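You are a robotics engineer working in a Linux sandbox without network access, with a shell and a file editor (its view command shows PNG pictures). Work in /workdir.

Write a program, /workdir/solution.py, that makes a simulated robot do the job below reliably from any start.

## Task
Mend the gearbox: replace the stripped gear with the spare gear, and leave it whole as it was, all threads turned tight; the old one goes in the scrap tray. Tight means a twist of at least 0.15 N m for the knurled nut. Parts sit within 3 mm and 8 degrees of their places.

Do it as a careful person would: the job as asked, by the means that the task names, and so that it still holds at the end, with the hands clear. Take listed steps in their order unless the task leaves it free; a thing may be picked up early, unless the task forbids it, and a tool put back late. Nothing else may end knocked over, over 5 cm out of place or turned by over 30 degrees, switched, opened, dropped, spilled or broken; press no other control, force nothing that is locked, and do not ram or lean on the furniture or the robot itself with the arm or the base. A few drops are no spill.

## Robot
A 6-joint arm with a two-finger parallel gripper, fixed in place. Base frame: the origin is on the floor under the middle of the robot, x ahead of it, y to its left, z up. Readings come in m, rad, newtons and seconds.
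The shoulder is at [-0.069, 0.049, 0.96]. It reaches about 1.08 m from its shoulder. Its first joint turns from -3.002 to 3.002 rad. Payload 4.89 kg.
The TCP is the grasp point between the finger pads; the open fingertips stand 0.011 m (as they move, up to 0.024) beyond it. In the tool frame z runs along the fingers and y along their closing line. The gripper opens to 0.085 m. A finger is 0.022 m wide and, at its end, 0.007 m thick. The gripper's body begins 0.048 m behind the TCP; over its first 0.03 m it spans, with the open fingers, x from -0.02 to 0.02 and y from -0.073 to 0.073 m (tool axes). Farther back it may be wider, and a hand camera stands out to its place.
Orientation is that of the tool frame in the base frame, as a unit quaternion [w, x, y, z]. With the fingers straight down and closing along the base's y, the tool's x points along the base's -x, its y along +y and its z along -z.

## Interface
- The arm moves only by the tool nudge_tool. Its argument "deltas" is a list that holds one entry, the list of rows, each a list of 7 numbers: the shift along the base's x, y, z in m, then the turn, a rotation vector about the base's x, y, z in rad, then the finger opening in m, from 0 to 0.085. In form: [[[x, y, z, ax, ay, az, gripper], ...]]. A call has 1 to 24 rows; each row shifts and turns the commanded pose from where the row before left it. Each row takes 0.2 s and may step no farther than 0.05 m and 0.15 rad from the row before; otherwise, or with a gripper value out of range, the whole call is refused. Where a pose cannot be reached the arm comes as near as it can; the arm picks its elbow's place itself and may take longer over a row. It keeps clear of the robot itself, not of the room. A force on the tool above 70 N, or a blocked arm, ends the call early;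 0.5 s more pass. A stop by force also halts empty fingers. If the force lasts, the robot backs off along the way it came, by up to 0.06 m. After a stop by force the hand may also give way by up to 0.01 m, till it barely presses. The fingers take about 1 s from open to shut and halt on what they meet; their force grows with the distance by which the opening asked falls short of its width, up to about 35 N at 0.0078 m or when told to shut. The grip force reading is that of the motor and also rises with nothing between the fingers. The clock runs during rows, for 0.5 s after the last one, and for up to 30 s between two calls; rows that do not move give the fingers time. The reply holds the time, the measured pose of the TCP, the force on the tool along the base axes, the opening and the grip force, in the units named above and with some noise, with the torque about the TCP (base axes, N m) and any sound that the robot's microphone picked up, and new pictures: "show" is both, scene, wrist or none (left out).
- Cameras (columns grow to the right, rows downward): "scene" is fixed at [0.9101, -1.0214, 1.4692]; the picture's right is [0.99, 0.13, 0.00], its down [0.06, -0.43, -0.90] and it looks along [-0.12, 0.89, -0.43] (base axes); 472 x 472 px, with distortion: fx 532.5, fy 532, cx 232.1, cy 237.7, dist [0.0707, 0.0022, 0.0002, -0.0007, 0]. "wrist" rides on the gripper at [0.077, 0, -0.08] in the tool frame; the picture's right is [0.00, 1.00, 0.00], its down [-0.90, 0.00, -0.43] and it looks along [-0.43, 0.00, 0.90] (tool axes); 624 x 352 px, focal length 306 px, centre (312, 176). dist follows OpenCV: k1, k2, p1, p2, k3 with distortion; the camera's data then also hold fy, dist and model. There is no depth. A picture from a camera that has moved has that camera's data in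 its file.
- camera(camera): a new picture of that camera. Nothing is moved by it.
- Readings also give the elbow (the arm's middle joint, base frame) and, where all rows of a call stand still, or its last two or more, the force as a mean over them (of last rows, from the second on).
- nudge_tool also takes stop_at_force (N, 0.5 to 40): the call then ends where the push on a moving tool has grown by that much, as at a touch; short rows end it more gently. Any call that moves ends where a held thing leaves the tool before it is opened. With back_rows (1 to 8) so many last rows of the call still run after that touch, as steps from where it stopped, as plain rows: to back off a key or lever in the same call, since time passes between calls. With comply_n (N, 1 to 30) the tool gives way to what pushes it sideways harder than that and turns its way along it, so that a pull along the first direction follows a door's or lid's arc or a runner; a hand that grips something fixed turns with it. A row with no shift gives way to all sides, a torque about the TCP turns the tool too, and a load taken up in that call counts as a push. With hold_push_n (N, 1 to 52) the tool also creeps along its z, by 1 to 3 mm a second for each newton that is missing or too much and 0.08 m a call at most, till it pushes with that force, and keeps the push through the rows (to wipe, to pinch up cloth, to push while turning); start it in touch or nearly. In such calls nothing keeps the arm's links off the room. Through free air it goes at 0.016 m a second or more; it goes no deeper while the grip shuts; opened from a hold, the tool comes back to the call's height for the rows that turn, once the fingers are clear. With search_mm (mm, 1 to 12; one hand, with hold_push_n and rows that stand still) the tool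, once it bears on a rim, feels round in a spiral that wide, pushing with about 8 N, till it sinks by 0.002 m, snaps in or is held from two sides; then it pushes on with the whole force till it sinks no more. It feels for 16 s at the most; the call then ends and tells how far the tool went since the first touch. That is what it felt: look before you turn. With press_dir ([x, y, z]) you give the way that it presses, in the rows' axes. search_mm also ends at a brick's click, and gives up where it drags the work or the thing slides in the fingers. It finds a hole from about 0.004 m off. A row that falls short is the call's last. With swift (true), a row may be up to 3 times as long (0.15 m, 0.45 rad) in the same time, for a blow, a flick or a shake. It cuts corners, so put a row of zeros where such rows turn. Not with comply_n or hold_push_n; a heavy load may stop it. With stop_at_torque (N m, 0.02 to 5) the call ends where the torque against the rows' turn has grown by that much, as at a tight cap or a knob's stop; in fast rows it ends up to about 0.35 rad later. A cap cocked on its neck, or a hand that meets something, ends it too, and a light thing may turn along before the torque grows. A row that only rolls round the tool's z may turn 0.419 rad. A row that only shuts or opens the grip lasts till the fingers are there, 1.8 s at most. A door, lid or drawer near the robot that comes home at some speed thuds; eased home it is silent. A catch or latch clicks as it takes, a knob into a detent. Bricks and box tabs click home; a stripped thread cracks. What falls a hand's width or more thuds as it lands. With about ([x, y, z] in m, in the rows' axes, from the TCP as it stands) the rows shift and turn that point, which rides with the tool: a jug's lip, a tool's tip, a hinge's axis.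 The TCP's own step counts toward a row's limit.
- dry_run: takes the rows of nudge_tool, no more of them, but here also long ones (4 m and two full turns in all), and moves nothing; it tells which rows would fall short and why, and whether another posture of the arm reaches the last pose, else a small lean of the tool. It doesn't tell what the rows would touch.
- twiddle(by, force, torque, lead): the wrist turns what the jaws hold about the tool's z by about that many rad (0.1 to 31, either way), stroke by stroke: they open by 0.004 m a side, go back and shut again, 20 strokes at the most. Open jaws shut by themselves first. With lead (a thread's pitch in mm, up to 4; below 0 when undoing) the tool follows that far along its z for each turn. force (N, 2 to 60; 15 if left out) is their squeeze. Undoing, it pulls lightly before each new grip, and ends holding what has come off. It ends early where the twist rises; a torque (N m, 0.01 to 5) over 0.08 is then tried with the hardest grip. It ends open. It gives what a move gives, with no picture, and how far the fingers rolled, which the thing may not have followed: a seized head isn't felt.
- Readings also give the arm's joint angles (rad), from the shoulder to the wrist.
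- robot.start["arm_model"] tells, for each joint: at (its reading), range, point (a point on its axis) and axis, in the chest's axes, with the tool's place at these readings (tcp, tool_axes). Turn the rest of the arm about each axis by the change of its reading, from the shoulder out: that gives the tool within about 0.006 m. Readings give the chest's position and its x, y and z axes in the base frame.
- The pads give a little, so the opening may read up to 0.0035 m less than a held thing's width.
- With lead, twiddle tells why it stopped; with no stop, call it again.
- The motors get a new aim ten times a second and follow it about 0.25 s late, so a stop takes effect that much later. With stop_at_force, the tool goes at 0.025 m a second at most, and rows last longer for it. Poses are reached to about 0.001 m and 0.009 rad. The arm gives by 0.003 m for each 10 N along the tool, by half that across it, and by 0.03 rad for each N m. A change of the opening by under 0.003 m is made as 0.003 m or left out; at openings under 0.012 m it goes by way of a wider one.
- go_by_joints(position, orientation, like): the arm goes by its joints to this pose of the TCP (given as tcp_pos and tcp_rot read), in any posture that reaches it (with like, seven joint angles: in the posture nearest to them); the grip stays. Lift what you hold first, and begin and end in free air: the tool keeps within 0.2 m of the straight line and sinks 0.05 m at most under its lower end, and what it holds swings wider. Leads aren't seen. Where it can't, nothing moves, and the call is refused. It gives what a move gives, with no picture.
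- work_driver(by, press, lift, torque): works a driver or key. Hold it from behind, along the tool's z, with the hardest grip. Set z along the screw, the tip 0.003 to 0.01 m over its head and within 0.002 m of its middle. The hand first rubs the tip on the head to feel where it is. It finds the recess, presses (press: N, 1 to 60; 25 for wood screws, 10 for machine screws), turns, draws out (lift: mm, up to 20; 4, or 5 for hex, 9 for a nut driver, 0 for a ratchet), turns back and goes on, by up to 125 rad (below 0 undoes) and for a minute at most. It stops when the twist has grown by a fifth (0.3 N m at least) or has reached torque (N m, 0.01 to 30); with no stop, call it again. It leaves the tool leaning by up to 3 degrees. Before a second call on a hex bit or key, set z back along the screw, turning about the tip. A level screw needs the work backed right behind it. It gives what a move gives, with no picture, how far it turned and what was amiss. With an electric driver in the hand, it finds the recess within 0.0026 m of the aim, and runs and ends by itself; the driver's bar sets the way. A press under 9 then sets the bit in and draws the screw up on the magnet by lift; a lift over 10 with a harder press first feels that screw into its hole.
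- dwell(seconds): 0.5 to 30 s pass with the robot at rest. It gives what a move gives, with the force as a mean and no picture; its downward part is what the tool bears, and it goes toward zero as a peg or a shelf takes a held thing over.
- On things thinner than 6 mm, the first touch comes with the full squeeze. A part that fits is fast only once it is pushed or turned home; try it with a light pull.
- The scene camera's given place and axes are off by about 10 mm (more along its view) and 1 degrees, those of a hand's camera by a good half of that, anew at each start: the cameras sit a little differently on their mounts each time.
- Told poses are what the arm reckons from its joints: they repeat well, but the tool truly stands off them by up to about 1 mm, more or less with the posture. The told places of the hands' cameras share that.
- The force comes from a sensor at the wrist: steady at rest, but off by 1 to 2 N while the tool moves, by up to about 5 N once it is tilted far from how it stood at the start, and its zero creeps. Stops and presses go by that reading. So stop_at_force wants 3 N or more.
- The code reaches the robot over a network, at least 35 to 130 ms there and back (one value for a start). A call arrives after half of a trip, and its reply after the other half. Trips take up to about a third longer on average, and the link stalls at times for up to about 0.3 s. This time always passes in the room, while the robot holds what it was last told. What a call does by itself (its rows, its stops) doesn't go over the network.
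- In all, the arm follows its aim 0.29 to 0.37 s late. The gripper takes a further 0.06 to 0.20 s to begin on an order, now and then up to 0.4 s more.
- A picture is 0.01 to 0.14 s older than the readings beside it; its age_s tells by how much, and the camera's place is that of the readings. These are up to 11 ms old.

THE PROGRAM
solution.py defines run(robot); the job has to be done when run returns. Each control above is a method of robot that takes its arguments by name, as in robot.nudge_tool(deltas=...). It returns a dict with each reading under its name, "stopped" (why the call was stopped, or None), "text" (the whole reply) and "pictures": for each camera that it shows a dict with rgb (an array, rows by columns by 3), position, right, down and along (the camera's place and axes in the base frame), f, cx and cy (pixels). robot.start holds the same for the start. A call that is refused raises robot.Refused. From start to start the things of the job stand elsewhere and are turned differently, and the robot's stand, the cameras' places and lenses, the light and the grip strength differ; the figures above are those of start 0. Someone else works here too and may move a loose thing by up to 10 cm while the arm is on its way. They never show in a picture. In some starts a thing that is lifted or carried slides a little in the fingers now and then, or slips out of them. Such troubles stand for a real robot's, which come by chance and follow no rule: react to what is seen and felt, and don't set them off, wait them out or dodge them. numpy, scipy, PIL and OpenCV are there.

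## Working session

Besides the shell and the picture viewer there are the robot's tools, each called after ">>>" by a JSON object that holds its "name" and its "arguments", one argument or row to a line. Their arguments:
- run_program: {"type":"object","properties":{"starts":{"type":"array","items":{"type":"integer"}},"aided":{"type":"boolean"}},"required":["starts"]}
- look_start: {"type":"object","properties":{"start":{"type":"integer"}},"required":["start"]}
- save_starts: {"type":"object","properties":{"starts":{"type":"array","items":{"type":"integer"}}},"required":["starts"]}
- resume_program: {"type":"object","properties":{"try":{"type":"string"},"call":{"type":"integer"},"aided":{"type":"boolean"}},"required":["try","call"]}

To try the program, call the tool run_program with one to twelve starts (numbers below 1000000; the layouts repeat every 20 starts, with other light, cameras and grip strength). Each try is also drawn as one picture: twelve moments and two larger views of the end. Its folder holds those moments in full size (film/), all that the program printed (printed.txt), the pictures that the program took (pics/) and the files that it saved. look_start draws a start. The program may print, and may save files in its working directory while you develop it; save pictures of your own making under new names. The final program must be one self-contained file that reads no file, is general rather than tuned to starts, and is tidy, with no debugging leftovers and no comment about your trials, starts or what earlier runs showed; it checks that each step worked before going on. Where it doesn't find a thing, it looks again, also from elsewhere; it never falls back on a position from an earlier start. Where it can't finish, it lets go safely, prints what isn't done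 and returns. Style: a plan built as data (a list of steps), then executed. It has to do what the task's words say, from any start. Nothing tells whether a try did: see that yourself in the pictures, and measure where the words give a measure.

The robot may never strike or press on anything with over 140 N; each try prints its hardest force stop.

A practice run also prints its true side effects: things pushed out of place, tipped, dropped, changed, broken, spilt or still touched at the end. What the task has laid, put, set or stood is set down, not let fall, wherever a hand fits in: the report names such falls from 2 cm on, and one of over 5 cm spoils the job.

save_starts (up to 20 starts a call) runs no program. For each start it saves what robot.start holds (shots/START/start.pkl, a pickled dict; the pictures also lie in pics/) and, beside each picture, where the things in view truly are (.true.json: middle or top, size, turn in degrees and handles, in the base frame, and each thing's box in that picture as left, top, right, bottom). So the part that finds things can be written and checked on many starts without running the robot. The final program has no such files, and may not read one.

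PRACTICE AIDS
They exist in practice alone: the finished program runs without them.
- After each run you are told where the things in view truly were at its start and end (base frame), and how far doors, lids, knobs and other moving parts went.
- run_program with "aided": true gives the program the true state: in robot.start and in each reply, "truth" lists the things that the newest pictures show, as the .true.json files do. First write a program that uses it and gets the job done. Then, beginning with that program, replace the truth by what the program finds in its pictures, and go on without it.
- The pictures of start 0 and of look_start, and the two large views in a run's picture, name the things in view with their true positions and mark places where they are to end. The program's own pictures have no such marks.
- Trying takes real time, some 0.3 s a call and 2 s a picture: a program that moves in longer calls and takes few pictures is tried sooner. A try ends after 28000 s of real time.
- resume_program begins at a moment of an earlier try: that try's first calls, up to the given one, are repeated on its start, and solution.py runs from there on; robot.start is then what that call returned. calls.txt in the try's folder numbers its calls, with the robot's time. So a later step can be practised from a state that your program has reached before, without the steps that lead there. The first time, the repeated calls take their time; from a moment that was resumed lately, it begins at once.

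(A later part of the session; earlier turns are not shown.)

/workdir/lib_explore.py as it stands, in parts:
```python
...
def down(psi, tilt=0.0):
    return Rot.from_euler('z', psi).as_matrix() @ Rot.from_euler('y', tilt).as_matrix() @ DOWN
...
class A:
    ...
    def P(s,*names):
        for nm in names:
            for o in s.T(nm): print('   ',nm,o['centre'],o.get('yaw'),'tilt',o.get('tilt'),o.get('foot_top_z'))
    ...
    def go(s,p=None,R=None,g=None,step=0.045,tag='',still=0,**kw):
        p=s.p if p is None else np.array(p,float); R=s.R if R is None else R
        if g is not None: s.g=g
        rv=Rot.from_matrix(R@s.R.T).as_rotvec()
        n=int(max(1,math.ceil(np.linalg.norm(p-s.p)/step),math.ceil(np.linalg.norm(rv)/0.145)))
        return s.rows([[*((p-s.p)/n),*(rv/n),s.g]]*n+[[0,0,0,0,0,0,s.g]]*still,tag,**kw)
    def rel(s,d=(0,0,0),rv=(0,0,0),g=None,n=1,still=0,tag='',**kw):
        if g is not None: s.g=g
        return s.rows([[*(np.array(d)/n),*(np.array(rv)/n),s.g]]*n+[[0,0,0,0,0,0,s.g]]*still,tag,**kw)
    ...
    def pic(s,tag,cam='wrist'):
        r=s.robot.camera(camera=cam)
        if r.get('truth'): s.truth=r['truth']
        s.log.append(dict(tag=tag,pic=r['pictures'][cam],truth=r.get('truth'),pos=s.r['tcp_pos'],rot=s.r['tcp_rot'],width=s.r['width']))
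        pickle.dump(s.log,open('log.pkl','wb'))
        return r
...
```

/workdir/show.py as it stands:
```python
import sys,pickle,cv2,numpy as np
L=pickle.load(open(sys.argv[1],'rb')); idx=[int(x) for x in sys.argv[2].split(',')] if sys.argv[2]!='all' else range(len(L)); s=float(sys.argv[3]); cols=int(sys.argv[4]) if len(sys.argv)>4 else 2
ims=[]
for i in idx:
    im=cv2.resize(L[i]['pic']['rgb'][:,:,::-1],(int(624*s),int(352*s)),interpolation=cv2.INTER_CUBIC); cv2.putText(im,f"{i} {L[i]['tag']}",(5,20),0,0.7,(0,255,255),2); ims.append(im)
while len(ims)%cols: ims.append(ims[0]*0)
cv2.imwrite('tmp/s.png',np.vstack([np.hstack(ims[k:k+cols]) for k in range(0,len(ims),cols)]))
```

View /workdir/tmp/s.png

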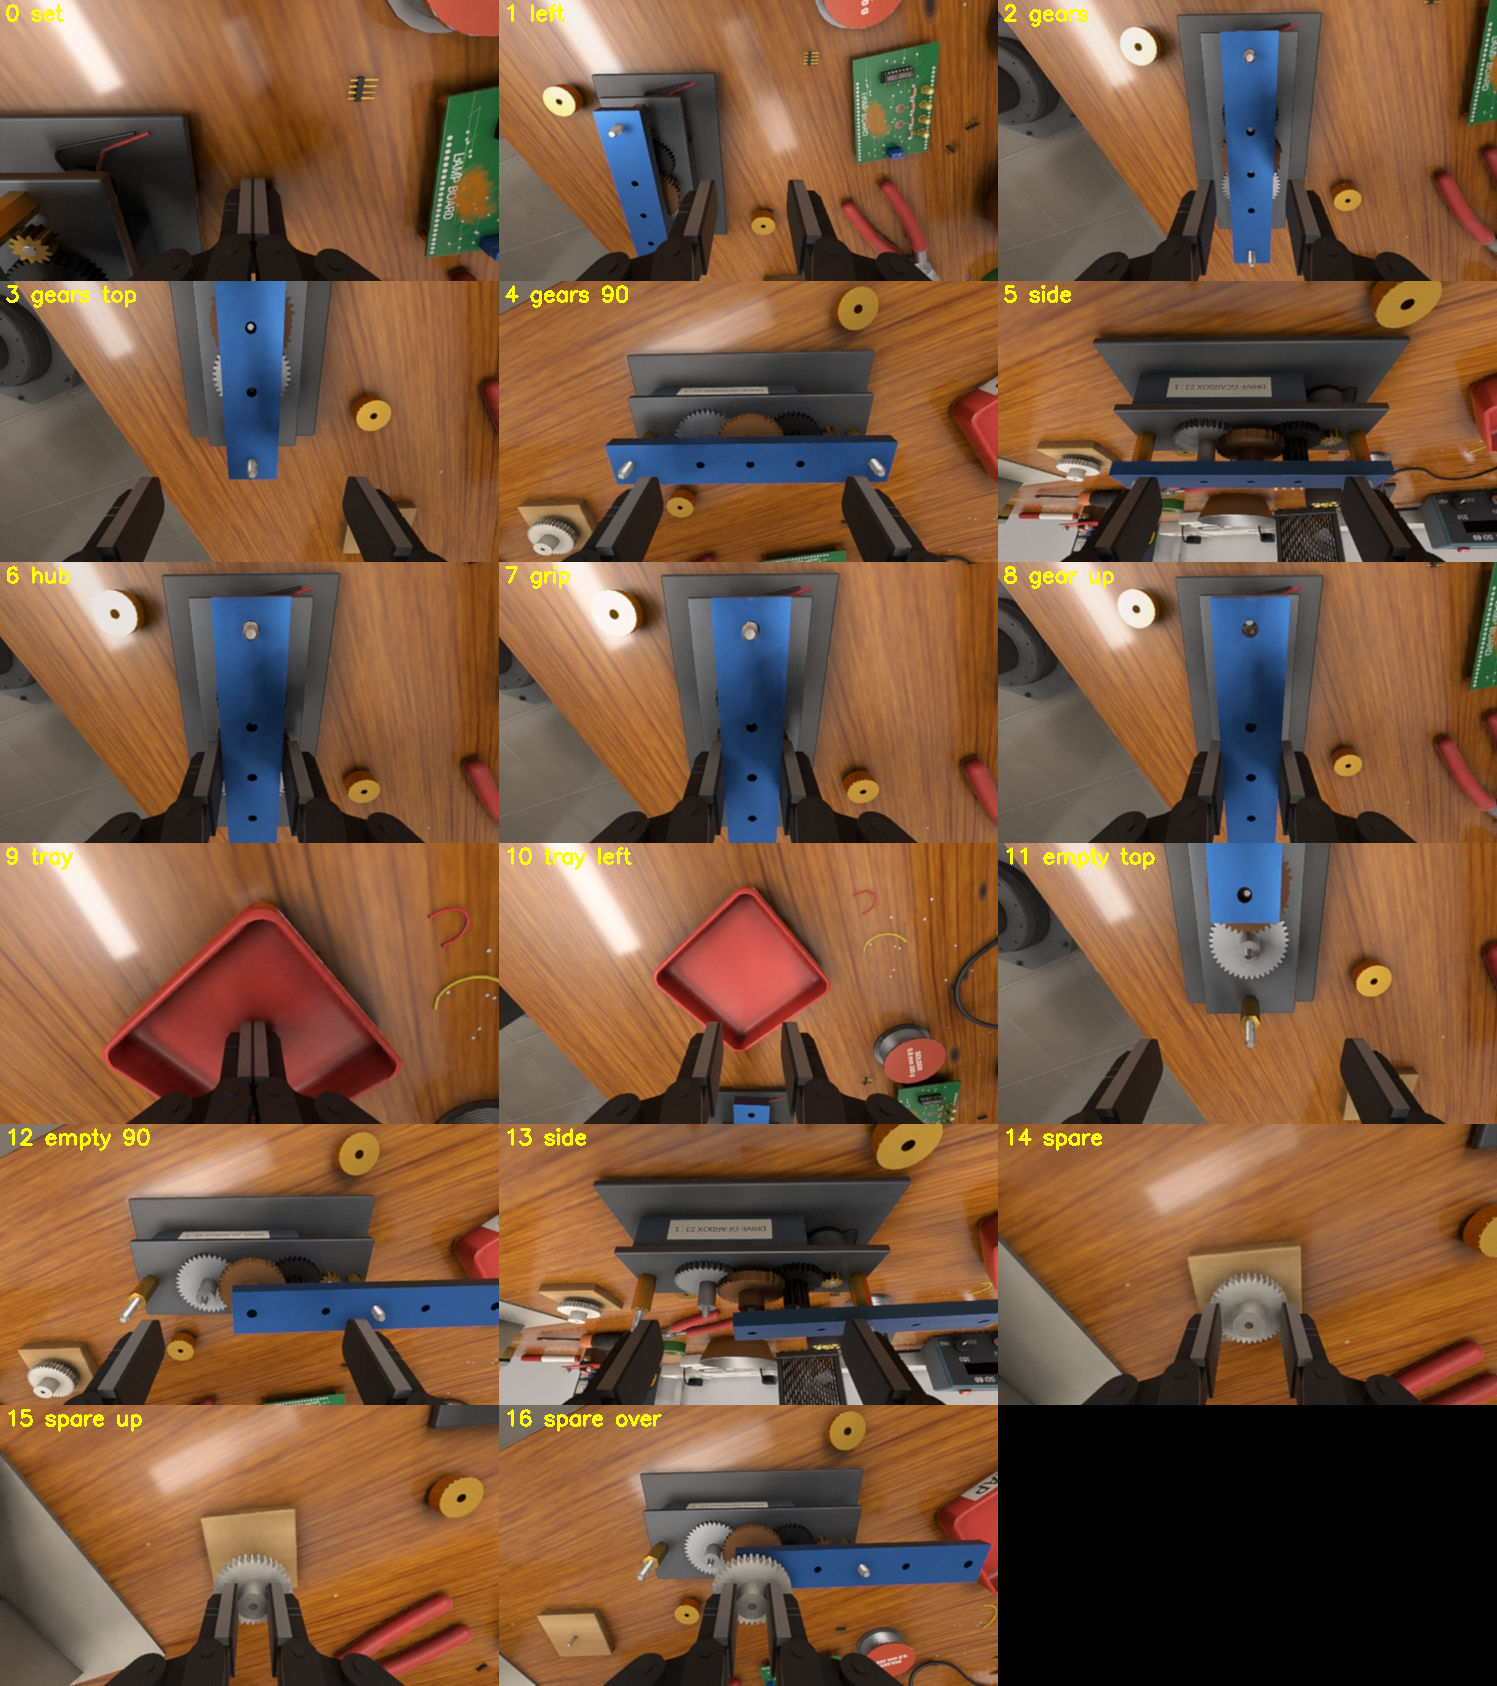

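```bash
cd /workdir && python -c "
import pickle,math
p,y,m=pickle.load(open('tmp/cal0.pkl','rb')); print(p,math.degrees(y),m)
L=pickle.load(open('runs/005_start0/log.pkl','rb')); print(L[-1]['pos'],L[-1]['rot'],L[-2]['pos'])
for o in L[-1]['truth']: print(o['name'],o.get('centre'))
"; tail -12 runs/005_start0/printed.txt | cut -c1-250
cat lib_explore.py > solution.py; cat >> solution.py <<'EOF'
def run(robot):
    a=A(robot); a.g=0.0
    c=np.array([0.7322,0.4421]); yaw=math.radians(-66)
    R=down(yaw); a.R=R
    u=np.array([math.cos(yaw),math.sin(yaw)]); v=np.array([-u[1],u[0]])
    a.pic('held'); a.P('gearbox bridge','knurled nut')
    spot=np.array([0.790,0.520])
    a.go([*spot,0.866],step=0.02,tag='carry')
    a.go([*spot,0.785],step=0.03)
    a.go([*spot,0.765],stop_at_force=4,tag='down')
    a.pic('set'); a.P('gearbox bridge')
    a.rel(g=0.04,still=2); a.go([*spot,0.87],R); a.pic('left'); a.P('gearbox bridge')
    a.go([*c,0.87],R,g=0.06,still=1); a.pic('gears')
    a.go([*(c+0.07*u),0.85],R,g=0.085,still=1); a.pic('gears top')
    a.go([*c,0.85],down(yaw+math.pi/2),still=1); a.pic('gears 90')
    a.go([*(c+0.07*v),0.85],down(yaw+math.pi/2),still=1); a.pic('gears 90 top')
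    a.go([*(c-0.03*v),0.84],down(yaw+math.pi/2,-0.6),still=1); a.pic('side')
    a.go([*c,0.86],R,g=0.03,still=1); a.pic('over')
    a.go([*c,0.8265],R,step=0.015,still=1,tag='hub'); a.pic('hub')
    a.rel(g=0,still=2,tag='grip'); a.pic('grip')
    a.go([*c,0.835],stop_at_force=5,tag='lift'); a.go([*c,0.866],step=0.01,still=2,tag='up'); a.pic('up'); a.P('stripped gear','metal gear','black gear')
    a.go([0.642,0.642,0.866],step=0.025,tag='carry'); a.pic('over tray'); a.P('stripped gear')
    a.go([0.642,0.642,0.80]); a.go([0.642,0.642,0.78],stop_at_force=4,tag='tray'); a.pic('in tray')
    a.rel(g=0.03,still=2); a.go([0.642,0.642,0.87]); a.pic('tray left'); a.P('stripped gear')
    a.go([*c,0.87],R,g=0.06,still=1); a.pic('empty')
    a.go([*(c+0.07*u),0.85],R,g=0.085,still=1); a.pic('empty top')
    a.go([*c,0.85],down(yaw+math.pi/2),still=1); a.pic('empty 90')
    a.go([*(c+0.07*v),0.85],down(yaw+math.pi/2),still=1); a.pic('empty 90 top')
    a.go([*(c-0.03*v),0.84],down(yaw+math.pi/2,-0.6),still=1); a.pic('side')
    s=np.array([0.9177,0.3183])
    a.go([*c,0.87],R,g=0.03); a.go([*s,0.87],R); a.go([*s,0.82]); a.go([*s,0.7985],step=0.01,still=1); a.pic('spare')
    a.rel(g=0,still=2,tag='grip'); a.pic('spare grip'); a.go([*s,0.87],step=0.015,still=1); a.pic('spare up'); a.P('spare gear','spares block')
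    a.go([*c,0.87],step=0.025); a.go([*c,0.86],still=2); a.pic('spare over'); a.P('spare gear')
EOF
```

```text
[0.73150337 0.44149657 0.74951617] -65.542872041648 [-0.00022133 -0.00340106  0.00094393 -0.01110952 -0.01136662  0.00226231]
[0.7314, 0.4419, 0.8633] [0.0, 0.545, 0.839, -0.001] [0.7314, 0.4419, 0.8338]
gearbox [0.732, 0.442, 0.789]
metal gear [0.743, 0.417, 0.798]
spare gear [0.918, 0.318, 0.771]
gearbox bridge [0.731, 0.442, 0.844]
knurled nut [0.638, 0.471, 0.757]
knurled nut [0.837, 0.418, 0.757]
stripped gear [0.732, 0.442, 0.799]
scrap None
pin header offcut [0.804, 0.577, 0.751]
lamp circuit board [0.88, 0.569, 0.761]
solder reel [0.806, 0.629, 0.761]
scrap tray [0.642, 0.642, 0.762]
spares block [0.918, 0.318, 0.761]
pliers [0.984, 0.442, 0.758]
brass wool [0.933, 0.665, 0.772]
brass tip cleaner [0.933, 0.665, 0.765]
 time_s=418.1 tcp_pos=[0.7601, 0.3813, 0.884] force=[-0.4, 0.3, -0.3] ft_torque=[-0.04, -0.07, 0.02] width=0.0235 grip_force=35.1 ["joints allow a turn about the tool's z of: [3.142, -2.967]"]
 time_s=419.3 tcp_pos=[0.8356, 0.4171, 0.8805] force=[-0.8, 0.6, -1.2] ft_torque=[-0.11, -0.12, 0.02] width=0.0235 grip_force=35.8 ["joints allow a turn about the tool's z of: [3.142, -2.967]"]
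 time_s=420.7 tcp_pos=[0.8362, 0.4173, 0.7894] force=[-0.4, 0.8, -0.6] ft_torque=[-0.11, -0.08, 0.02] width=0.0235 grip_force=35.2 ["joints allow a turn about the tool's z of: [3.142, -2.967]"]
down time_s=422.3 tcp_pos=[0.8367, 0.4173, 0.7754] force=[-0.3, 0.2, 0.8] ft_torque=[-0.03, -0.1, 0.03] width=0.0235 grip_force=35.1 ["joints allow a turn about the tool's z of: [3.142, -2.967]", "stopped in row 1: the force on the tool changed by as
 time_s=423.8 tcp_pos=[0.8367, 0.4173, 0.7755] force=[-0.6, 0.4, 0.1] mean force=[-0.37, 0.3, -0.01] ft_torque=[-0.06, -0.09, 0.03] width=0.04 grip_force=0.0 ["joints allow a turn about the tool's z of: [3.142, -2.967]"]
 time_s=425.1 tcp_pos=[0.8355, 0.4174, 0.8797] force=[-0.3, -0.5, -1.1] ft_torque=[0.07, -0.06, 0.01] width=0.04 grip_force=0.0 ["joints allow a turn about the tool's z of: [3.142, -2.967]"]
 time_s=426.7 tcp_pos=[0.7318, 0.4416, 0.8702] force=[-0.5, 1.1, -0.5] ft_torque=[-0.14, -0.1, 0.02] width=0.04 grip_force=0.0 ["joints allow a turn about the tool's z of: [2.967, -2.967]"]
 time_s=430.0 tcp_pos=[0.7326, 0.4418, 0.8706] force=[-0.6, 0.3, -0.5] ft_torque=[-0.05, -0.1, 0.02] width=0.04 grip_force=0.1 ["joints allow a turn about the tool's z of: [1.396, -4.538]"]
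 time_s=432.3 tcp_pos=[0.7314, 0.4419, 0.8338] force=[-0.7, 0.2, -0.2] ft_torque=[-0.02, -0.12, 0.03] width=0.04 grip_force=0.1 ["joints allow a turn about the tool's z of: [1.396, -4.538]"]
grip time_s=434.3 tcp_pos=[0.7314, 0.4419, 0.8338] force=[-0.3, 0.2, -0.1] mean force=[-0.35, 0.29, -0.08] ft_torque=[0.01, -0.1, 0.03] width=0.0259 grip_force=34.8 ["joints allow a turn about the tool's z of: [1.396, -4.538]"]
lift time_s=436.4 tcp_pos=[0.7314, 0.4419, 0.8633] force=[-0.1, 0.0, -1.7] ft_torque=[0.0, -0.02, 0.0] width=0.0259 grip_force=34.7 ["joints allow a turn about the tool's z of: [1.396, -4.538]"]
[{'name': 'gearbox', 'centre': [0.732, 0.442, 0.789], 'size': [0.17, 0.096, 0.078], 'yaw': -66.0, 'tilt': 0, 'foot_top_z': [0.75, 0.828]}, {'name': 'metal gear', 'centre': [0.743, 0.417, 0.798], 'size': [0.039, 0.039, 0.021], 'yaw': -66.0, 'tilt': 0,
```

>>> {"name": "resume_program", "arguments": {
  "try": "runs/005_start0",
  "call": 49,
  "aided": true
}}

```text
start 0: the program ran to its end; ended at 499 s after 57 calls; force stops 0; side effects: gb new is still touched; picture: runs/009_start0/film.png
truly, at the start (base frame, m): gearbox middle [0.732, 0.442, 0.789], turned -66.0 degrees; metal gear middle [0.743, 0.417, 0.798], turned -66.0 degrees; spare gear middle [0.918, 0.318, 0.771], turned -64.0 degrees; gearbox bridge middle [0.732, 0.442, 0.815], turned -66.0 degrees; knurled nut middle [0.705, 0.502, 0.826], turned -66.0 degrees; knurled nut middle [0.759, 0.382, 0.826], turned -66.0 degrees; stripped gear middle [0.732, 0.442, 0.799], turned -66.0 degrees; scrap top [0.642, 0.642, 0.754], turned -24.0 degrees
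truly, at the end (base frame, m): gearbox middle [0.732, 0.442, 0.789], turned -66.0 degrees; black gear middle [0.721, 0.466, 0.798], turned -66.0 degrees; metal gear middle [0.743, 0.417, 0.798], turned -66.0 degrees; spare gear middle [0.732, 0.442, 0.832], turned -64.0 degrees; gearbox bridge middle [0.79, 0.52, 0.754], turned -66.0 degrees; knurled nut middle [0.638, 0.471, 0.757], turned -67.0 degrees; knurled nut middle [0.837, 0.418, 0.757], turned -66.0 degrees; stripped gear middle [0.642, 0.641, 0.765], turned -66.0 degrees; scrap top [0.642, 0.642, 0.754], turned -24.0 degrees; pin header offcut middle [0.804, 0.577, 0.751], turned -65.0 degrees; lamp circuit board middle [0.88, 0.569, 0.761], turned -54.0 degrees; solder reel middle [0.806, 0.629, 0.761], turned -45.0 degrees; scrap tray middle [0.642, 0.642, 0.762], turned -24.0 degrees; spares block middle [0.918, 0.318, 0.761], turned -64.0 degrees; pliers middle [0.984, 0.442, 0.758], turned -28.0 degrees; brass wool middle [0.933, 0.665, 0.772], slid to -0.0 (shut 0.0, open 0.012)
truly, parts that move: brass wool slides from 0 (shut) to 12 (open) mm: -0 at the start, -0 to -0 on the way, -0 at the end
0.11, 0.0, 0.02] w=0.0159 gf=34.8 stopped in row 1: the force on the tool changed by as much as was asked; the commanded pose now lies on the row's line, as far along as the tool got
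 t=471.6 p=[0.642, 0.641, 0.7926] e=[0.0, 0.0, 0.0] er=[0, 0, 0] q7=1.831 F=[0.1, 0.95, 0.6] T=[-0.11, -0.01, 0.02] w=0.03 gf=0.0
 t=472.8 p=[0.642, 0.6418, 0.87] e=[0.0, -0.2, 0.0] er=[1, -3, 0] q7=1.833 F=[-0.3, 0.2, -0.2] T=[-0.03, -0.05, 0.0] w=0.03 gf=0.1
    stripped gear [0.642, 0.641, 0.765] -66.0 tilt 0 [0.754, 0.776]
 t=474.8 p=[0.7318, 0.4421, 0.8699] e=[-0.4, 0.0, -0.1] er=[1, 2, 0] q7=1.567 F=[-0.9, 0.2, -0.1] T=[-0.04, -0.12, 0.01] w=0.0599 gf=0.1
 t=476.2 p=[0.7603, 0.3781, 0.8503] e=[-0.4, -0.1, 0.3] er=[1, 2, 0] q7=1.478 F=[-0.4, 0.3, -0.1] T=[-0.07, -0.05, 0.02] w=0.0848 gf=0.0
 t=479.4 p=[0.732, 0.442, 0.8502] e=[-0.2, -0.1, 0.2] er=[-2, 0, -2] q7=-0.003 F=[-0.6, 0.1, -0.4] T=[-0.02, -0.11, 0.01] w=0.0848 gf=0.2
 t=480.9 p=[0.7963, 0.4705, 0.85] e=[0.2, -0.1, 0.0] er=[-2, 2, -2] q7=-0.002 F=[-0.6, 0.1, -0.2] T=[-0.03, -0.11, 0.01] w=0.0848 gf=0.0
 t=482.9 p=[0.7041, 0.4303, 0.8401] e=[-0.7, 0.4, 0.1] er=[-4, -2, -3] q7=-0.003 F=[1.8, 1.4, -2.6] T=[-0.08, 0.05, 0.02] w=0.0848 gf=0.1
 t=486.3 p=[0.7321, 0.4417, 0.8702] e=[-0.1, -0.4, 0.2] er=[-1, -2, 0] q7=1.566 F=[-0.7, 0.4, -0.7] T=[-0.07, -0.12, 0.01] w=0.03 gf=0.1
 t=488.1 p=[0.9167, 0.317, 0.8708] e=[-1.0, -1.3, 0.8] er=[2, -4, 1] q7=1.358 F=[-0.5, 0.6, -0.6] T=[-0.09, -0.07, 0.01] w=0.03 gf=0.0
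 t=489.3 p=[0.9167, 0.3179, 0.82] e=[-1.0, -0.4, 0.0] er=[-2, 1, 1] q7=1.358 F=[0.0, -0.2, -0.3] T=[0.02, -0.02, 0.03] w=0.03 gf=0.1
 t=490.8 p=[0.9178, 0.3179, 0.7988] e=[0.1, -0.4, 0.3] er=[-3, -1, 1] q7=1.358 F=[-0.1, 0.2, 0.2] T=[-0.05, -0.03, 0.03] w=0.03 gf=0.0
grip t=493.2 p=[0.9178, 0.3179, 0.7989] e=[0.1, -0.4, 0.4] er=[-1, -2, 1] q7=1.358 F=[-0.15, 0.12, 0.03] T=[-0.04, -0.03, 0.03] w=0.0159 gf=34.5
 t=495.4 p=[0.9159, 0.3178, 0.8694] e=[-1.8, -0.5, -0.6] er=[-1, -2, 1] q7=1.358 F=[-0.5, 0.5, -0.3] T=[-0.07, -0.09, 0.01] w=0.0159 gf=34.8
    spare gear [0.916, 0.318, 0.841] -64.0 tilt 0 [0.83, 0.852]
    spares block [0.918, 0.318, 0.761] -64.0 tilt 0 [0.75, 0.772]
 t=498.0 p=[0.7318, 0.442, 0.87] e=[-0.4, -0.1, 0.0] er=[-1, -2, 1] q7=1.566 F=[-0.1, -0.2, -0.2] T=[0.03, -0.01, 0.02] w=0.0159 gf=34.9
 t=499.4 p=[0.7318, 0.4418, 0.8597] e=[-0.4, -0.3, -0.3] er=[-3, -1, 1] q7=1.566 F=[-0.18, 0.24, -0.3] T=[-0.06, -0.07, 0.03] w=0.0159 gf=34.7
    spare gear [0.732, 0.442, 0.832] -64.0 tilt 0 [0.821, 0.843]
```

```bash
cd /workdir && python show.py runs/009_start0/log.pkl 3,4,5,6,7,8,10,11,14,15,16,17,18,19,20,21,22,23 0.9 3; tail -3 runs/009_start0/calls.txt; head -34 runs/009_start0/printed.txt | cut -c1-220
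```

```text
104 498.0 s nudge_tool
105 499.4 s nudge_tool
106 499.5 s camera
    gearbox bridge [0.731, 0.442, 0.844] -66.0 tilt 0 [0.84, 0.848]
    knurled nut [0.638, 0.471, 0.757] -67.0 tilt 0 [0.75, 0.765]
    knurled nut [0.837, 0.418, 0.757] -66.0 tilt 0 [0.75, 0.765]
carry t=438.3 p=[0.79, 0.521, 0.8656] e=[-0.0, 1.0, -0.4] er=[-2, 1, 0] q7=1.621 F=[-0.1, -0.2, -1.8] T=[0.02, -0.03, 0.02] w=0.0259 gf=34.8
 t=439.6 p=[0.7902, 0.5203, 0.7853] e=[0.2, 0.3, 0.3] er=[-2, 1, 0] q7=1.621 F=[-0.2, 0.3, -1.0] T=[-0.04, -0.04, 0.03] w=0.0259 gf=34.9
down t=441.1 p=[0.79, 0.5205, 0.7734] e=[0.0, 0.5, 8.4] er=[0, 0, 0] q7=1.621 F=[-0.2, 0.3, 0.9] T=[-0.07, -0.02, 0.03] w=0.0259 gf=35.2 stopped in row 1: the force on the tool changed by as much as was asked; the comman
    gearbox bridge [0.79, 0.52, 0.755] -66.0 tilt 0 [0.751, 0.759]
 t=443.0 p=[0.79, 0.5205, 0.7734] e=[0.0, 0.0, 0.0] er=[0, 0, 0] q7=1.621 F=[0.16, 0.79, 0.17] T=[-0.09, 0.04, 0.03] w=0.0405 gf=0.1
 t=444.4 p=[0.7895, 0.5194, 0.8697] e=[-0.5, -0.6, -0.3] er=[0, 0, 0] q7=1.621 F=[-0.2, 0.1, -0.8] T=[-0.03, -0.04, 0.01] w=0.0405 gf=0.1
    gearbox bridge [0.79, 0.52, 0.754] -66.0 tilt 0 [0.75, 0.758]
 t=446.0 p=[0.732, 0.4415, 0.8699] e=[-0.2, -0.6, -0.1] er=[2, -1, 0] q7=1.566 F=[-0.7, 0.0, -0.4] T=[0.0, -0.1, 0.01] w=0.0605 gf=0.1
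 t=447.4 p=[0.7609, 0.3776, 0.8503] e=[0.2, -0.6, 0.3] er=[0, 0, 0] q7=1.477 F=[-0.5, 1.3, 0.0] T=[-0.19, -0.06, 0.02] w=0.0853 gf=0.0
 t=450.7 p=[0.7323, 0.4414, 0.8501] e=[0.1, -0.7, 0.1] er=[0, -2, 0] q7=-0.005 F=[-0.5, 0.5, -0.6] T=[-0.06, -0.1, 0.02] w=0.0853 gf=0.1
 t=452.1 p=[0.7961, 0.4706, 0.85] e=[-0.0, 0.0, 0.0] er=[0, -2, -2] q7=-0.002 F=[-0.3, 0.7, -0.4] T=[-0.11, -0.06, 0.01] w=0.0853 gf=0.0
 t=454.1 p=[0.7042, 0.4294, 0.8402] e=[-0.6, -0.5, 0.2] er=[0, 2, 1] q7=-0.005 F=[1.4, 1.2, -2.9] T=[-0.03, -0.02, 0.01] w=0.0853 gf=0.1
 t=457.5 p=[0.7316, 0.4411, 0.8609] e=[-0.6, -1.0, 0.9] er=[2, -4, -1] q7=1.567 F=[-0.5, 0.5, -0.1] T=[-0.07, -0.09, 0.02] w=0.03 gf=0.0
hub t=459.2 p=[0.7319, 0.4412, 0.8269] e=[-0.3, -0.9, 0.4] er=[2, -4, 0] q7=1.566 F=[-0.6, 0.2, 0.3] T=[-0.03, -0.09, 0.02] w=0.03 gf=0.0
grip t=461.2 p=[0.7318, 0.4412, 0.8269] e=[-0.4, -0.9, 0.4] er=[2, -4, 0] q7=1.566 F=[-0.5, 0.6, 0.15] T=[-0.07, -0.11, 0.02] w=0.0159 gf=35.0
lift t=462.4 p=[0.7318, 0.4415, 0.8353] e=[-0.4, -0.6, 0.3] er=[2, -4, 0] q7=1.566 F=[-0.3, 0.2, -0.7] T=[-0.03, -0.05, 0.0] w=0.0159 gf=35.1
up t=464.3 p=[0.7319, 0.4414, 0.8668] e=[-0.3, -0.7, 0.8] er=[2, -4, 0] q7=1.566 F=[-0.22, 0.36, -0.53] T=[-0.09, 0.01, 0.0] w=0.0159 gf=34.8
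    stripped gear [0.732, 0.442, 0.839] -66.0 tilt 0 [0.828, 0.85]
    metal gear [0.743, 0.417, 0.798] -66.0 tilt 0 [0.788, 0.809]
    black gear [0.721, 0.466, 0.798] -66.0 tilt 0 [0.788, 0.809]
carry t=466.9 p=[0.6418, 0.6409, 0.8663] e=[-0.2, -1.1, 0.3] er=[1, -6, 0] q7=1.831 F=[0.1, 0.5, -0.7] T=[-0.07, 0.0, 0.02] w=0.0159 gf=34.4
    stripped gear [0.642, 0.641, 0.839] -66.0 tilt 0 [0.828, 0.85]
 t=468.2 p=[0.642, 0.6411, 0.8005] e=[0.0, -0.9, 0.5] er=[2, -4, 0] q7=1.831 F=[-0.3, -0.2, -0.1] T=[0.03, -0.05, 0.02] w=0.0159 gf=34.6
tray t=469.6 p=[0.642, 0.641, 0.7926] e=[0.0, -1.0, 12.6] er=[2, -4, 0] q7=1.831 F=[0.2, 1.0, 1.0] T=[-0.11, 0.0, 0.02] w=0.0159 gf=34.8 stopped in row 1: the force on the tool changed by as much as was asked; the comman
 t=471.6 p=[0.642, 0.641, 0.7926] e=[0.0, 0.0, 0.0] er=[0, 0, 0] q7=1.831 F=[0.1, 0.95, 0.6] T=[-0.11, -0.01, 0.02] w=0.03 gf=0.0
 t=472.8 p=[0.642, 0.6418, 0.87] e=[0.0, -0.2, 0.0] er=[1, -3, 0] q7=1.833 F=[-0.3, 0.2, -0.2] T=[-0.03, -0.05, 0.0] w=0.03 gf=0.1
    stripped gear [0.642, 0.641, 0.765] -66.0 tilt 0 [0.754, 0.776]
 t=474.8 p=[0.7318, 0.4421, 0.8699] e=[-0.4, 0.0, -0.1] er=[1, 2, 0] q7=1.567 F=[-0.9, 0.2, -0.1] T=[-0.04, -0.12, 0.01] w=0.0599 gf=0.1
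 t=476.2 p=[0.7603, 0.3781, 0.8503] e=[-0.4, -0.1, 0.3] er=[1, 2, 0] q7=1.478 F=[-0.4, 0.3, -0.1] T=[-0.07, -0.05, 0.02] w=0.0848 gf=0.0
 t=479.4 p=[0.732, 0.442, 0.8502] e=[-0.2, -0.1, 0.2] er=[-2, 0, -2] q7=-0.003 F=[-0.6, 0.1, -0.4] T=[-0.02, -0.11, 0.01] w=0.0848 gf=0.2
 t=480.9 p=[0.7963, 0.4705, 0.85] e=[0.2, -0.1, 0.0] er=[-2, 2, -2] q7=-0.002 F=[-0.6, 0.1, -0.2] T=[-0.03, -0.11, 0.01] w=0.0848 gf=0.0
```

View /workdir/tmp/s.png

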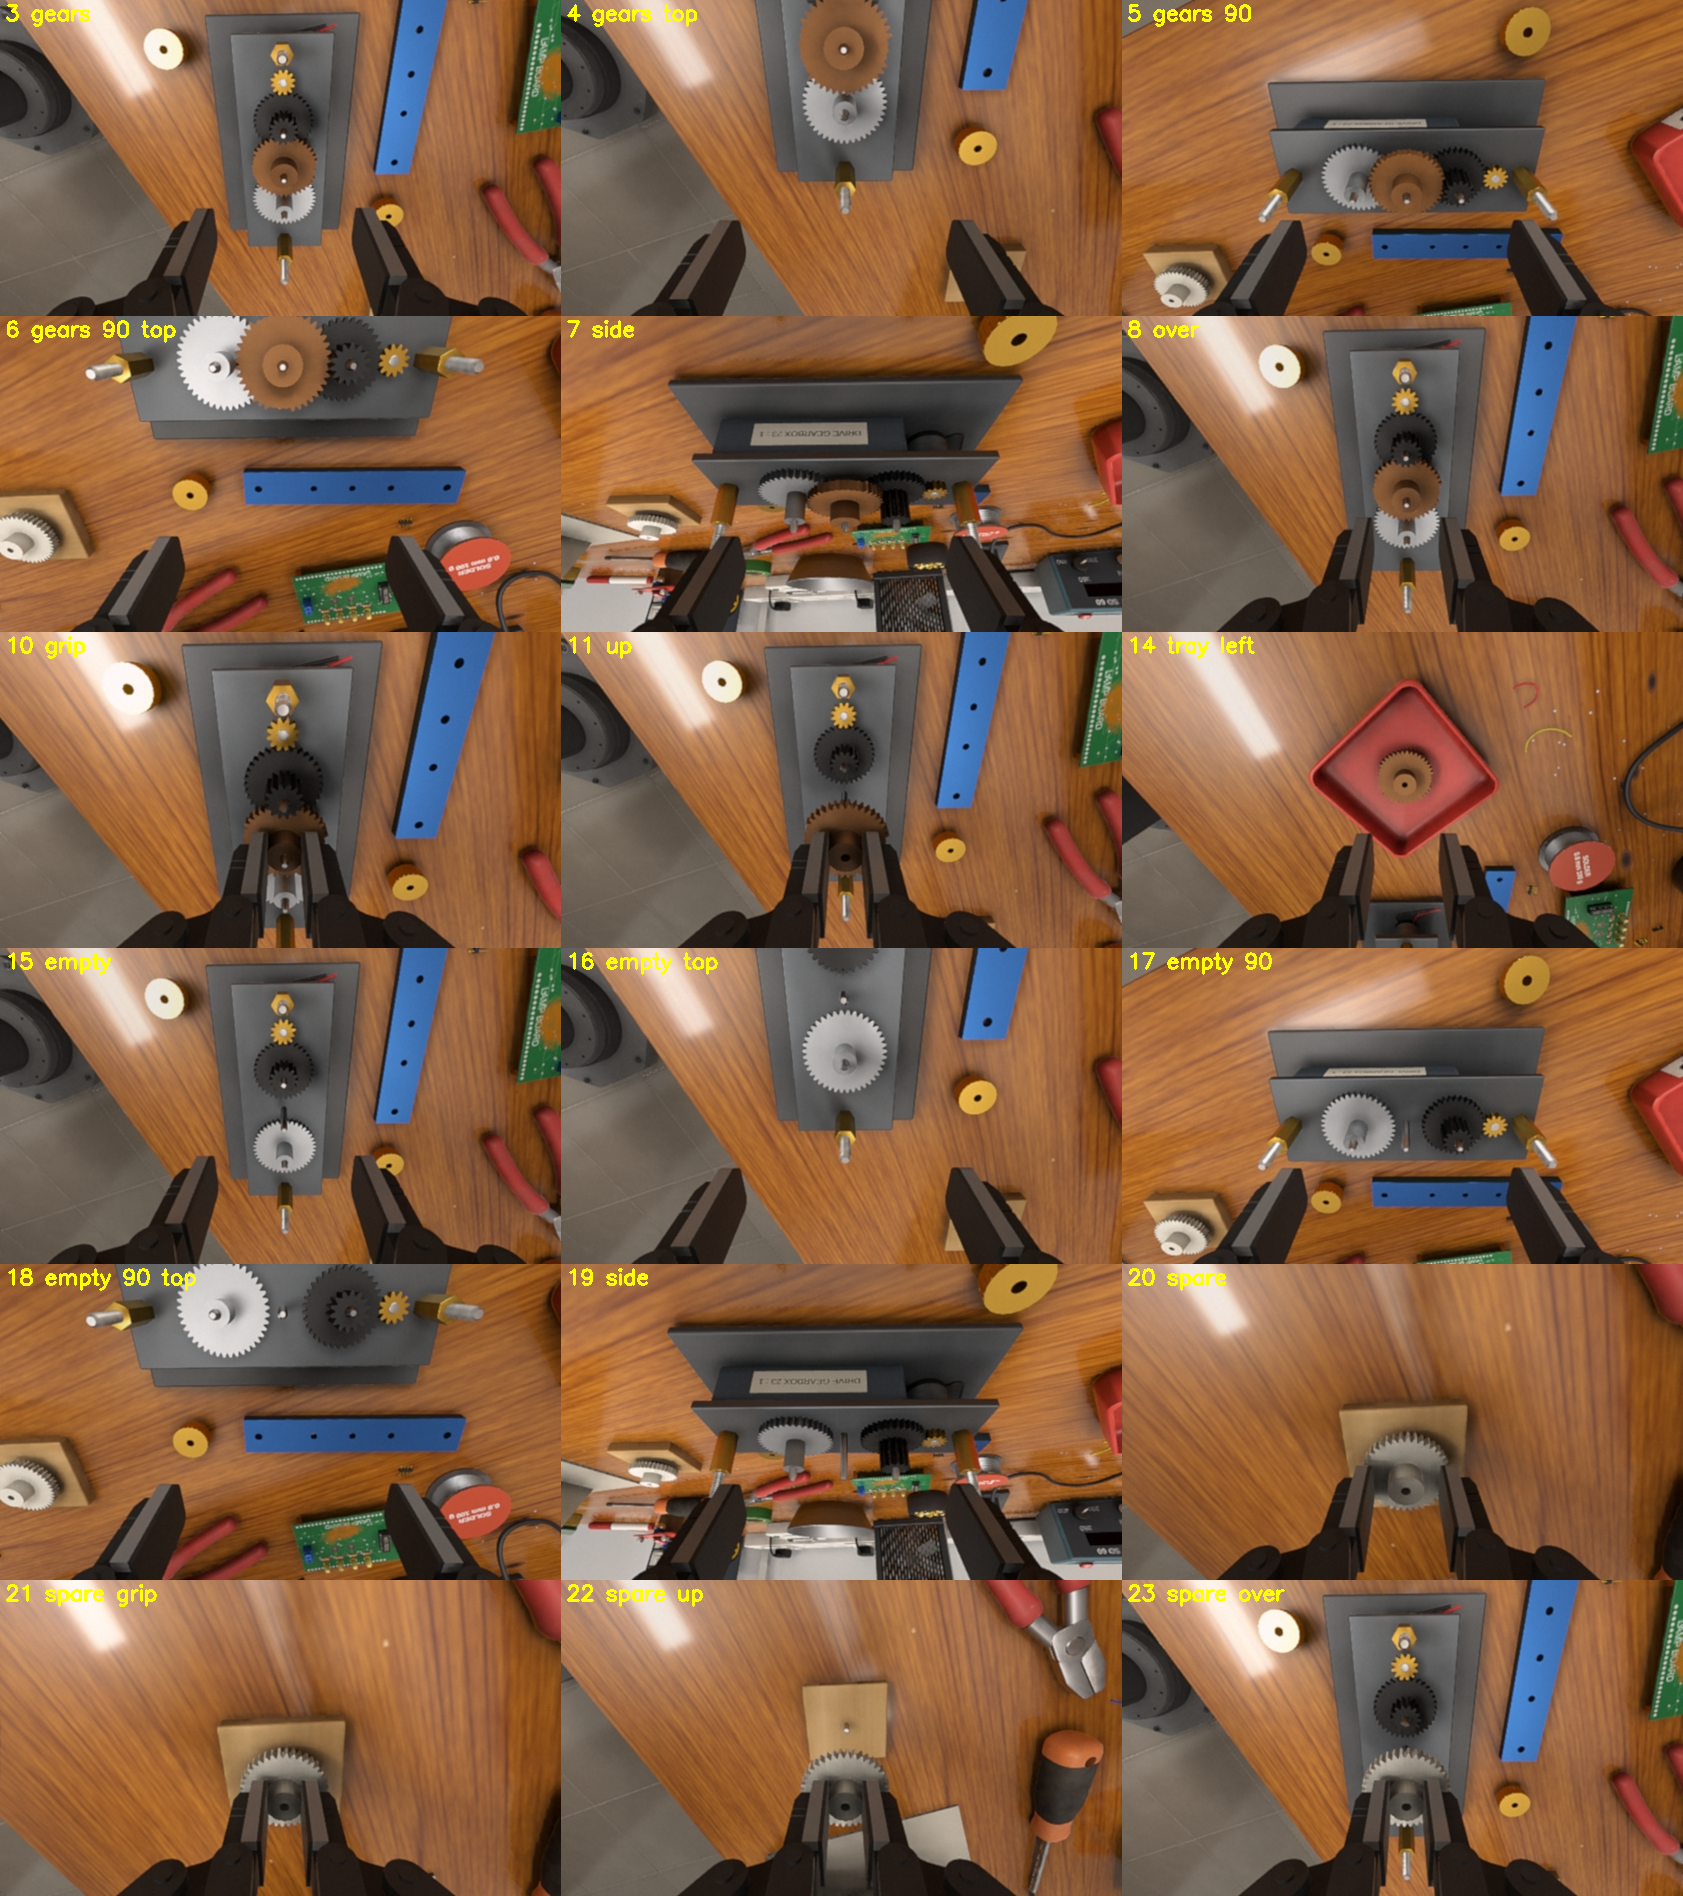

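```bash
cd /workdir && cat lib_explore.py > solution.py; cat >> solution.py <<'EOF'
def run(robot):
    a=A(robot); a.g=0.0
    c=np.array([0.7318,0.4416]); yaw=math.radians(-66)
    R=down(yaw); a.R=R
    u=np.array([math.cos(yaw),math.sin(yaw)]); v=np.array([-u[1],u[0]])
    for off in (0.001*u,0.002*u,-0.001*u,-0.002*u,0.0015*v,-0.0015*v):
        a.go([*(c+off),0.858],R,still=1)
        a.go([*(c+off),0.846],stop_at_force=4,tag=f'DOWN {off.round(4)}')
        a.rel(still=2); a.pic('o'); a.P('spare gear')
        a.go([*(c+off),0.862],R,step=0.01)
    a.go([*c,0.858],R,still=1)
    a.go([*c,0.824],stop_at_force=4,tag='DOWN'); a.rel(still=2); a.pic('in'); a.P('spare gear','metal gear','black gear')
    for k in range(6):
        if a.r['tcp_pos'][2]<0.828: break
        a.rel(rv=(0,0,0.06),still=2,tag='turn'); a.go([*c,0.824],stop_at_force=4,tag='DOWN'); a.pic('in'); a.P('spare gear','metal gear','black gear')
    a.rel(g=0.03,still=2); a.go([*c,0.87],R,step=0.01); a.pic('left'); a.P('spare gear','metal gear','black gear','gearbox')
EOF
```

```text
(no output)
```

>>> {"name": "resume_program", "arguments": {
  "try": "runs/009_start0",
  "call": 106,
  "aided": true
}}

```text
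start 0: the program ran to its end; ended at 540 s after 40 calls; force stops 0; side effects: none; picture: runs/010_start0/film.png
truly, at the start (base frame, m): gearbox middle [0.732, 0.442, 0.789], turned -66.0 degrees; metal gear middle [0.743, 0.417, 0.798], turned -66.0 degrees; spare gear middle [0.918, 0.318, 0.771], turned -64.0 degrees; gearbox bridge middle [0.732, 0.442, 0.815], turned -66.0 degrees; knurled nut middle [0.705, 0.502, 0.826], turned -66.0 degrees; knurled nut middle [0.759, 0.382, 0.826], turned -66.0 degrees; stripped gear middle [0.732, 0.442, 0.799], turned -66.0 degrees; scrap top [0.642, 0.642, 0.754], turned -24.0 degrees
truly, at the end (base frame, m): gearbox middle [0.732, 0.442, 0.789], turned -66.0 degrees; black gear middle [0.721, 0.466, 0.798], turned -66.0 degrees; metal gear middle [0.743, 0.417, 0.798], turned -66.0 degrees; spare gear middle [0.732, 0.441, 0.799], turned -50.0 degrees; gearbox bridge middle [0.79, 0.52, 0.754], turned -66.0 degrees; knurled nut middle [0.638, 0.471, 0.757], turned -67.0 degrees; knurled nut middle [0.837, 0.418, 0.757], turned -66.0 degrees; stripped gear middle [0.642, 0.641, 0.765], turned -66.0 degrees; scrap top [0.642, 0.642, 0.754], turned -24.0 degrees; pin header offcut middle [0.804, 0.577, 0.751], turned -65.0 degrees; lamp circuit board middle [0.88, 0.569, 0.761], turned -54.0 degrees; solder reel middle [0.806, 0.629, 0.761], turned -45.0 degrees; scrap tray middle [0.642, 0.642, 0.762], turned -24.0 degrees; spares block middle [0.918, 0.318, 0.761], turned -64.0 degrees; pliers middle [0.984, 0.442, 0.758], turned -28.0 degrees; brass wool middle [0.933, 0.665, 0.772], slid to -0.0 (shut 0.0, open 0.012)
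truly, parts that move: brass wool slides from 0 (shut) to 12 (open) mm: -0 at the start, -0 to -0 on the way, -0 at the end
.3, -0.2, 7.7] er=[-1, -2, 1] q7=1.564 F=[0.1, 0.1, 0.5] T=[0.0, -0.02, 0.01] w=0.0157 gf=34.7 stopped in row 1: the force on the tool changed by as much as was asked; the commanded pose now lies on the row's line, as far along as the tool got
 t=527.8 p=[0.7307, 0.4408, 0.8537] e=[0.0, 0.0, 0.0] er=[0, 0, 0] q7=1.564 F=[0.06, 0.36, 0.19] T=[-0.08, -0.02, 0.02] w=0.0157 gf=35.0
    spare gear [0.731, 0.44, 0.826] -54.0 tilt 2 [0.814, 0.838]
 t=528.8 p=[0.7308, 0.4408, 0.8621] e=[0.4, -0.2, 0.1] er=[-2, 8, -7] q7=1.573 F=[-0.7, 0.5, -0.8] T=[-0.08, -0.11, -0.01] w=0.0157 gf=34.8
 t=529.9 p=[0.7317, 0.4419, 0.8579] e=[-0.1, 0.3, -0.1] er=[-2, 8, -7] q7=1.573 F=[-0.7, 0.3, -0.6] T=[-0.05, -0.1, 0.03] w=0.0157 gf=34.9
DOWN t=531.7 p=[0.7319, 0.4418, 0.8408] e=[0.1, 0.2, 16.8] er=[0, 7, -7] q7=1.573 F=[-0.4, 0.4, -0.1] T=[-0.06, -0.06, 0.0] w=0.0157 gf=34.7 stopped in row 1: the force on the tool changed by as much as was asked; the commanded pose now lies on the row's line, as far along as the tool got
 t=533.0 p=[0.7319, 0.442, 0.841] e=[0.0, 0.2, 0.2] er=[-8, -2, 0] q7=1.574 F=[-0.22, 0.51, -0.06] T=[-0.04, -0.06, 0.0] w=0.0157 gf=35.0
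    spare gear [0.732, 0.442, 0.813] -53.0 tilt 1 [0.802, 0.825]
    metal gear [0.743, 0.417, 0.798] -66.0 tilt 0 [0.788, 0.809]
    black gear [0.721, 0.466, 0.798] -66.0 tilt 0 [0.788, 0.809]
turn t=534.5 p=[0.7319, 0.4421, 0.8409] e=[0.0, 0.3, 0.1] er=[-8, -2, 3] q7=1.513 F=[0.08, 0.31, 0.08] T=[-0.12, 0.02, 0.01] w=0.0157 gf=35.1
DOWN t=536.1 p=[0.7319, 0.4419, 0.8268] e=[0.1, 0.3, 2.8] er=[-3, -1, 4] q7=1.511 F=[-0.7, 0.6, 0.5] T=[-0.03, -0.09, 0.01] w=0.0157 gf=34.5 stopped in row 1: the force on the tool changed by as much as was asked; the commanded pose now lies on the row's line, as far along as the tool got
    spare gear [0.732, 0.441, 0.799] -50.0 tilt 1 [0.788, 0.81]
    metal gear [0.743, 0.417, 0.798] -66.0 tilt 0 [0.788, 0.809]
    black gear [0.721, 0.466, 0.798] -66.0 tilt 0 [0.788, 0.809]
 t=537.9 p=[0.7319, 0.4419, 0.8268] e=[0.0, 0.0, 0.0] er=[0, 0, 0] q7=1.511 F=[-0.6, 0.22, -0.2] T=[-0.03, -0.09, 0.02] w=0.0305 gf=0.0
 t=539.7 p=[0.732, 0.4413, 0.8698] e=[0.2, -0.3, -0.2] er=[-1, -2, 1] q7=1.564 F=[-0.6, -0.1, -0.7] T=[0.0, -0.11, 0.0] w=0.0305 gf=0.1
    spare gear [0.732, 0.441, 0.799] -50.0 tilt 0 [0.788, 0.81]
    metal gear [0.743, 0.417, 0.798] -66.0 tilt 0 [0.788, 0.809]
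    black gear [0.721, 0.466, 0.798] -66.0 tilt 0 [0.788, 0.809]
    gearbox [0.732, 0.442, 0.789] -66.0 tilt 0 [0.75, 0.828]
```

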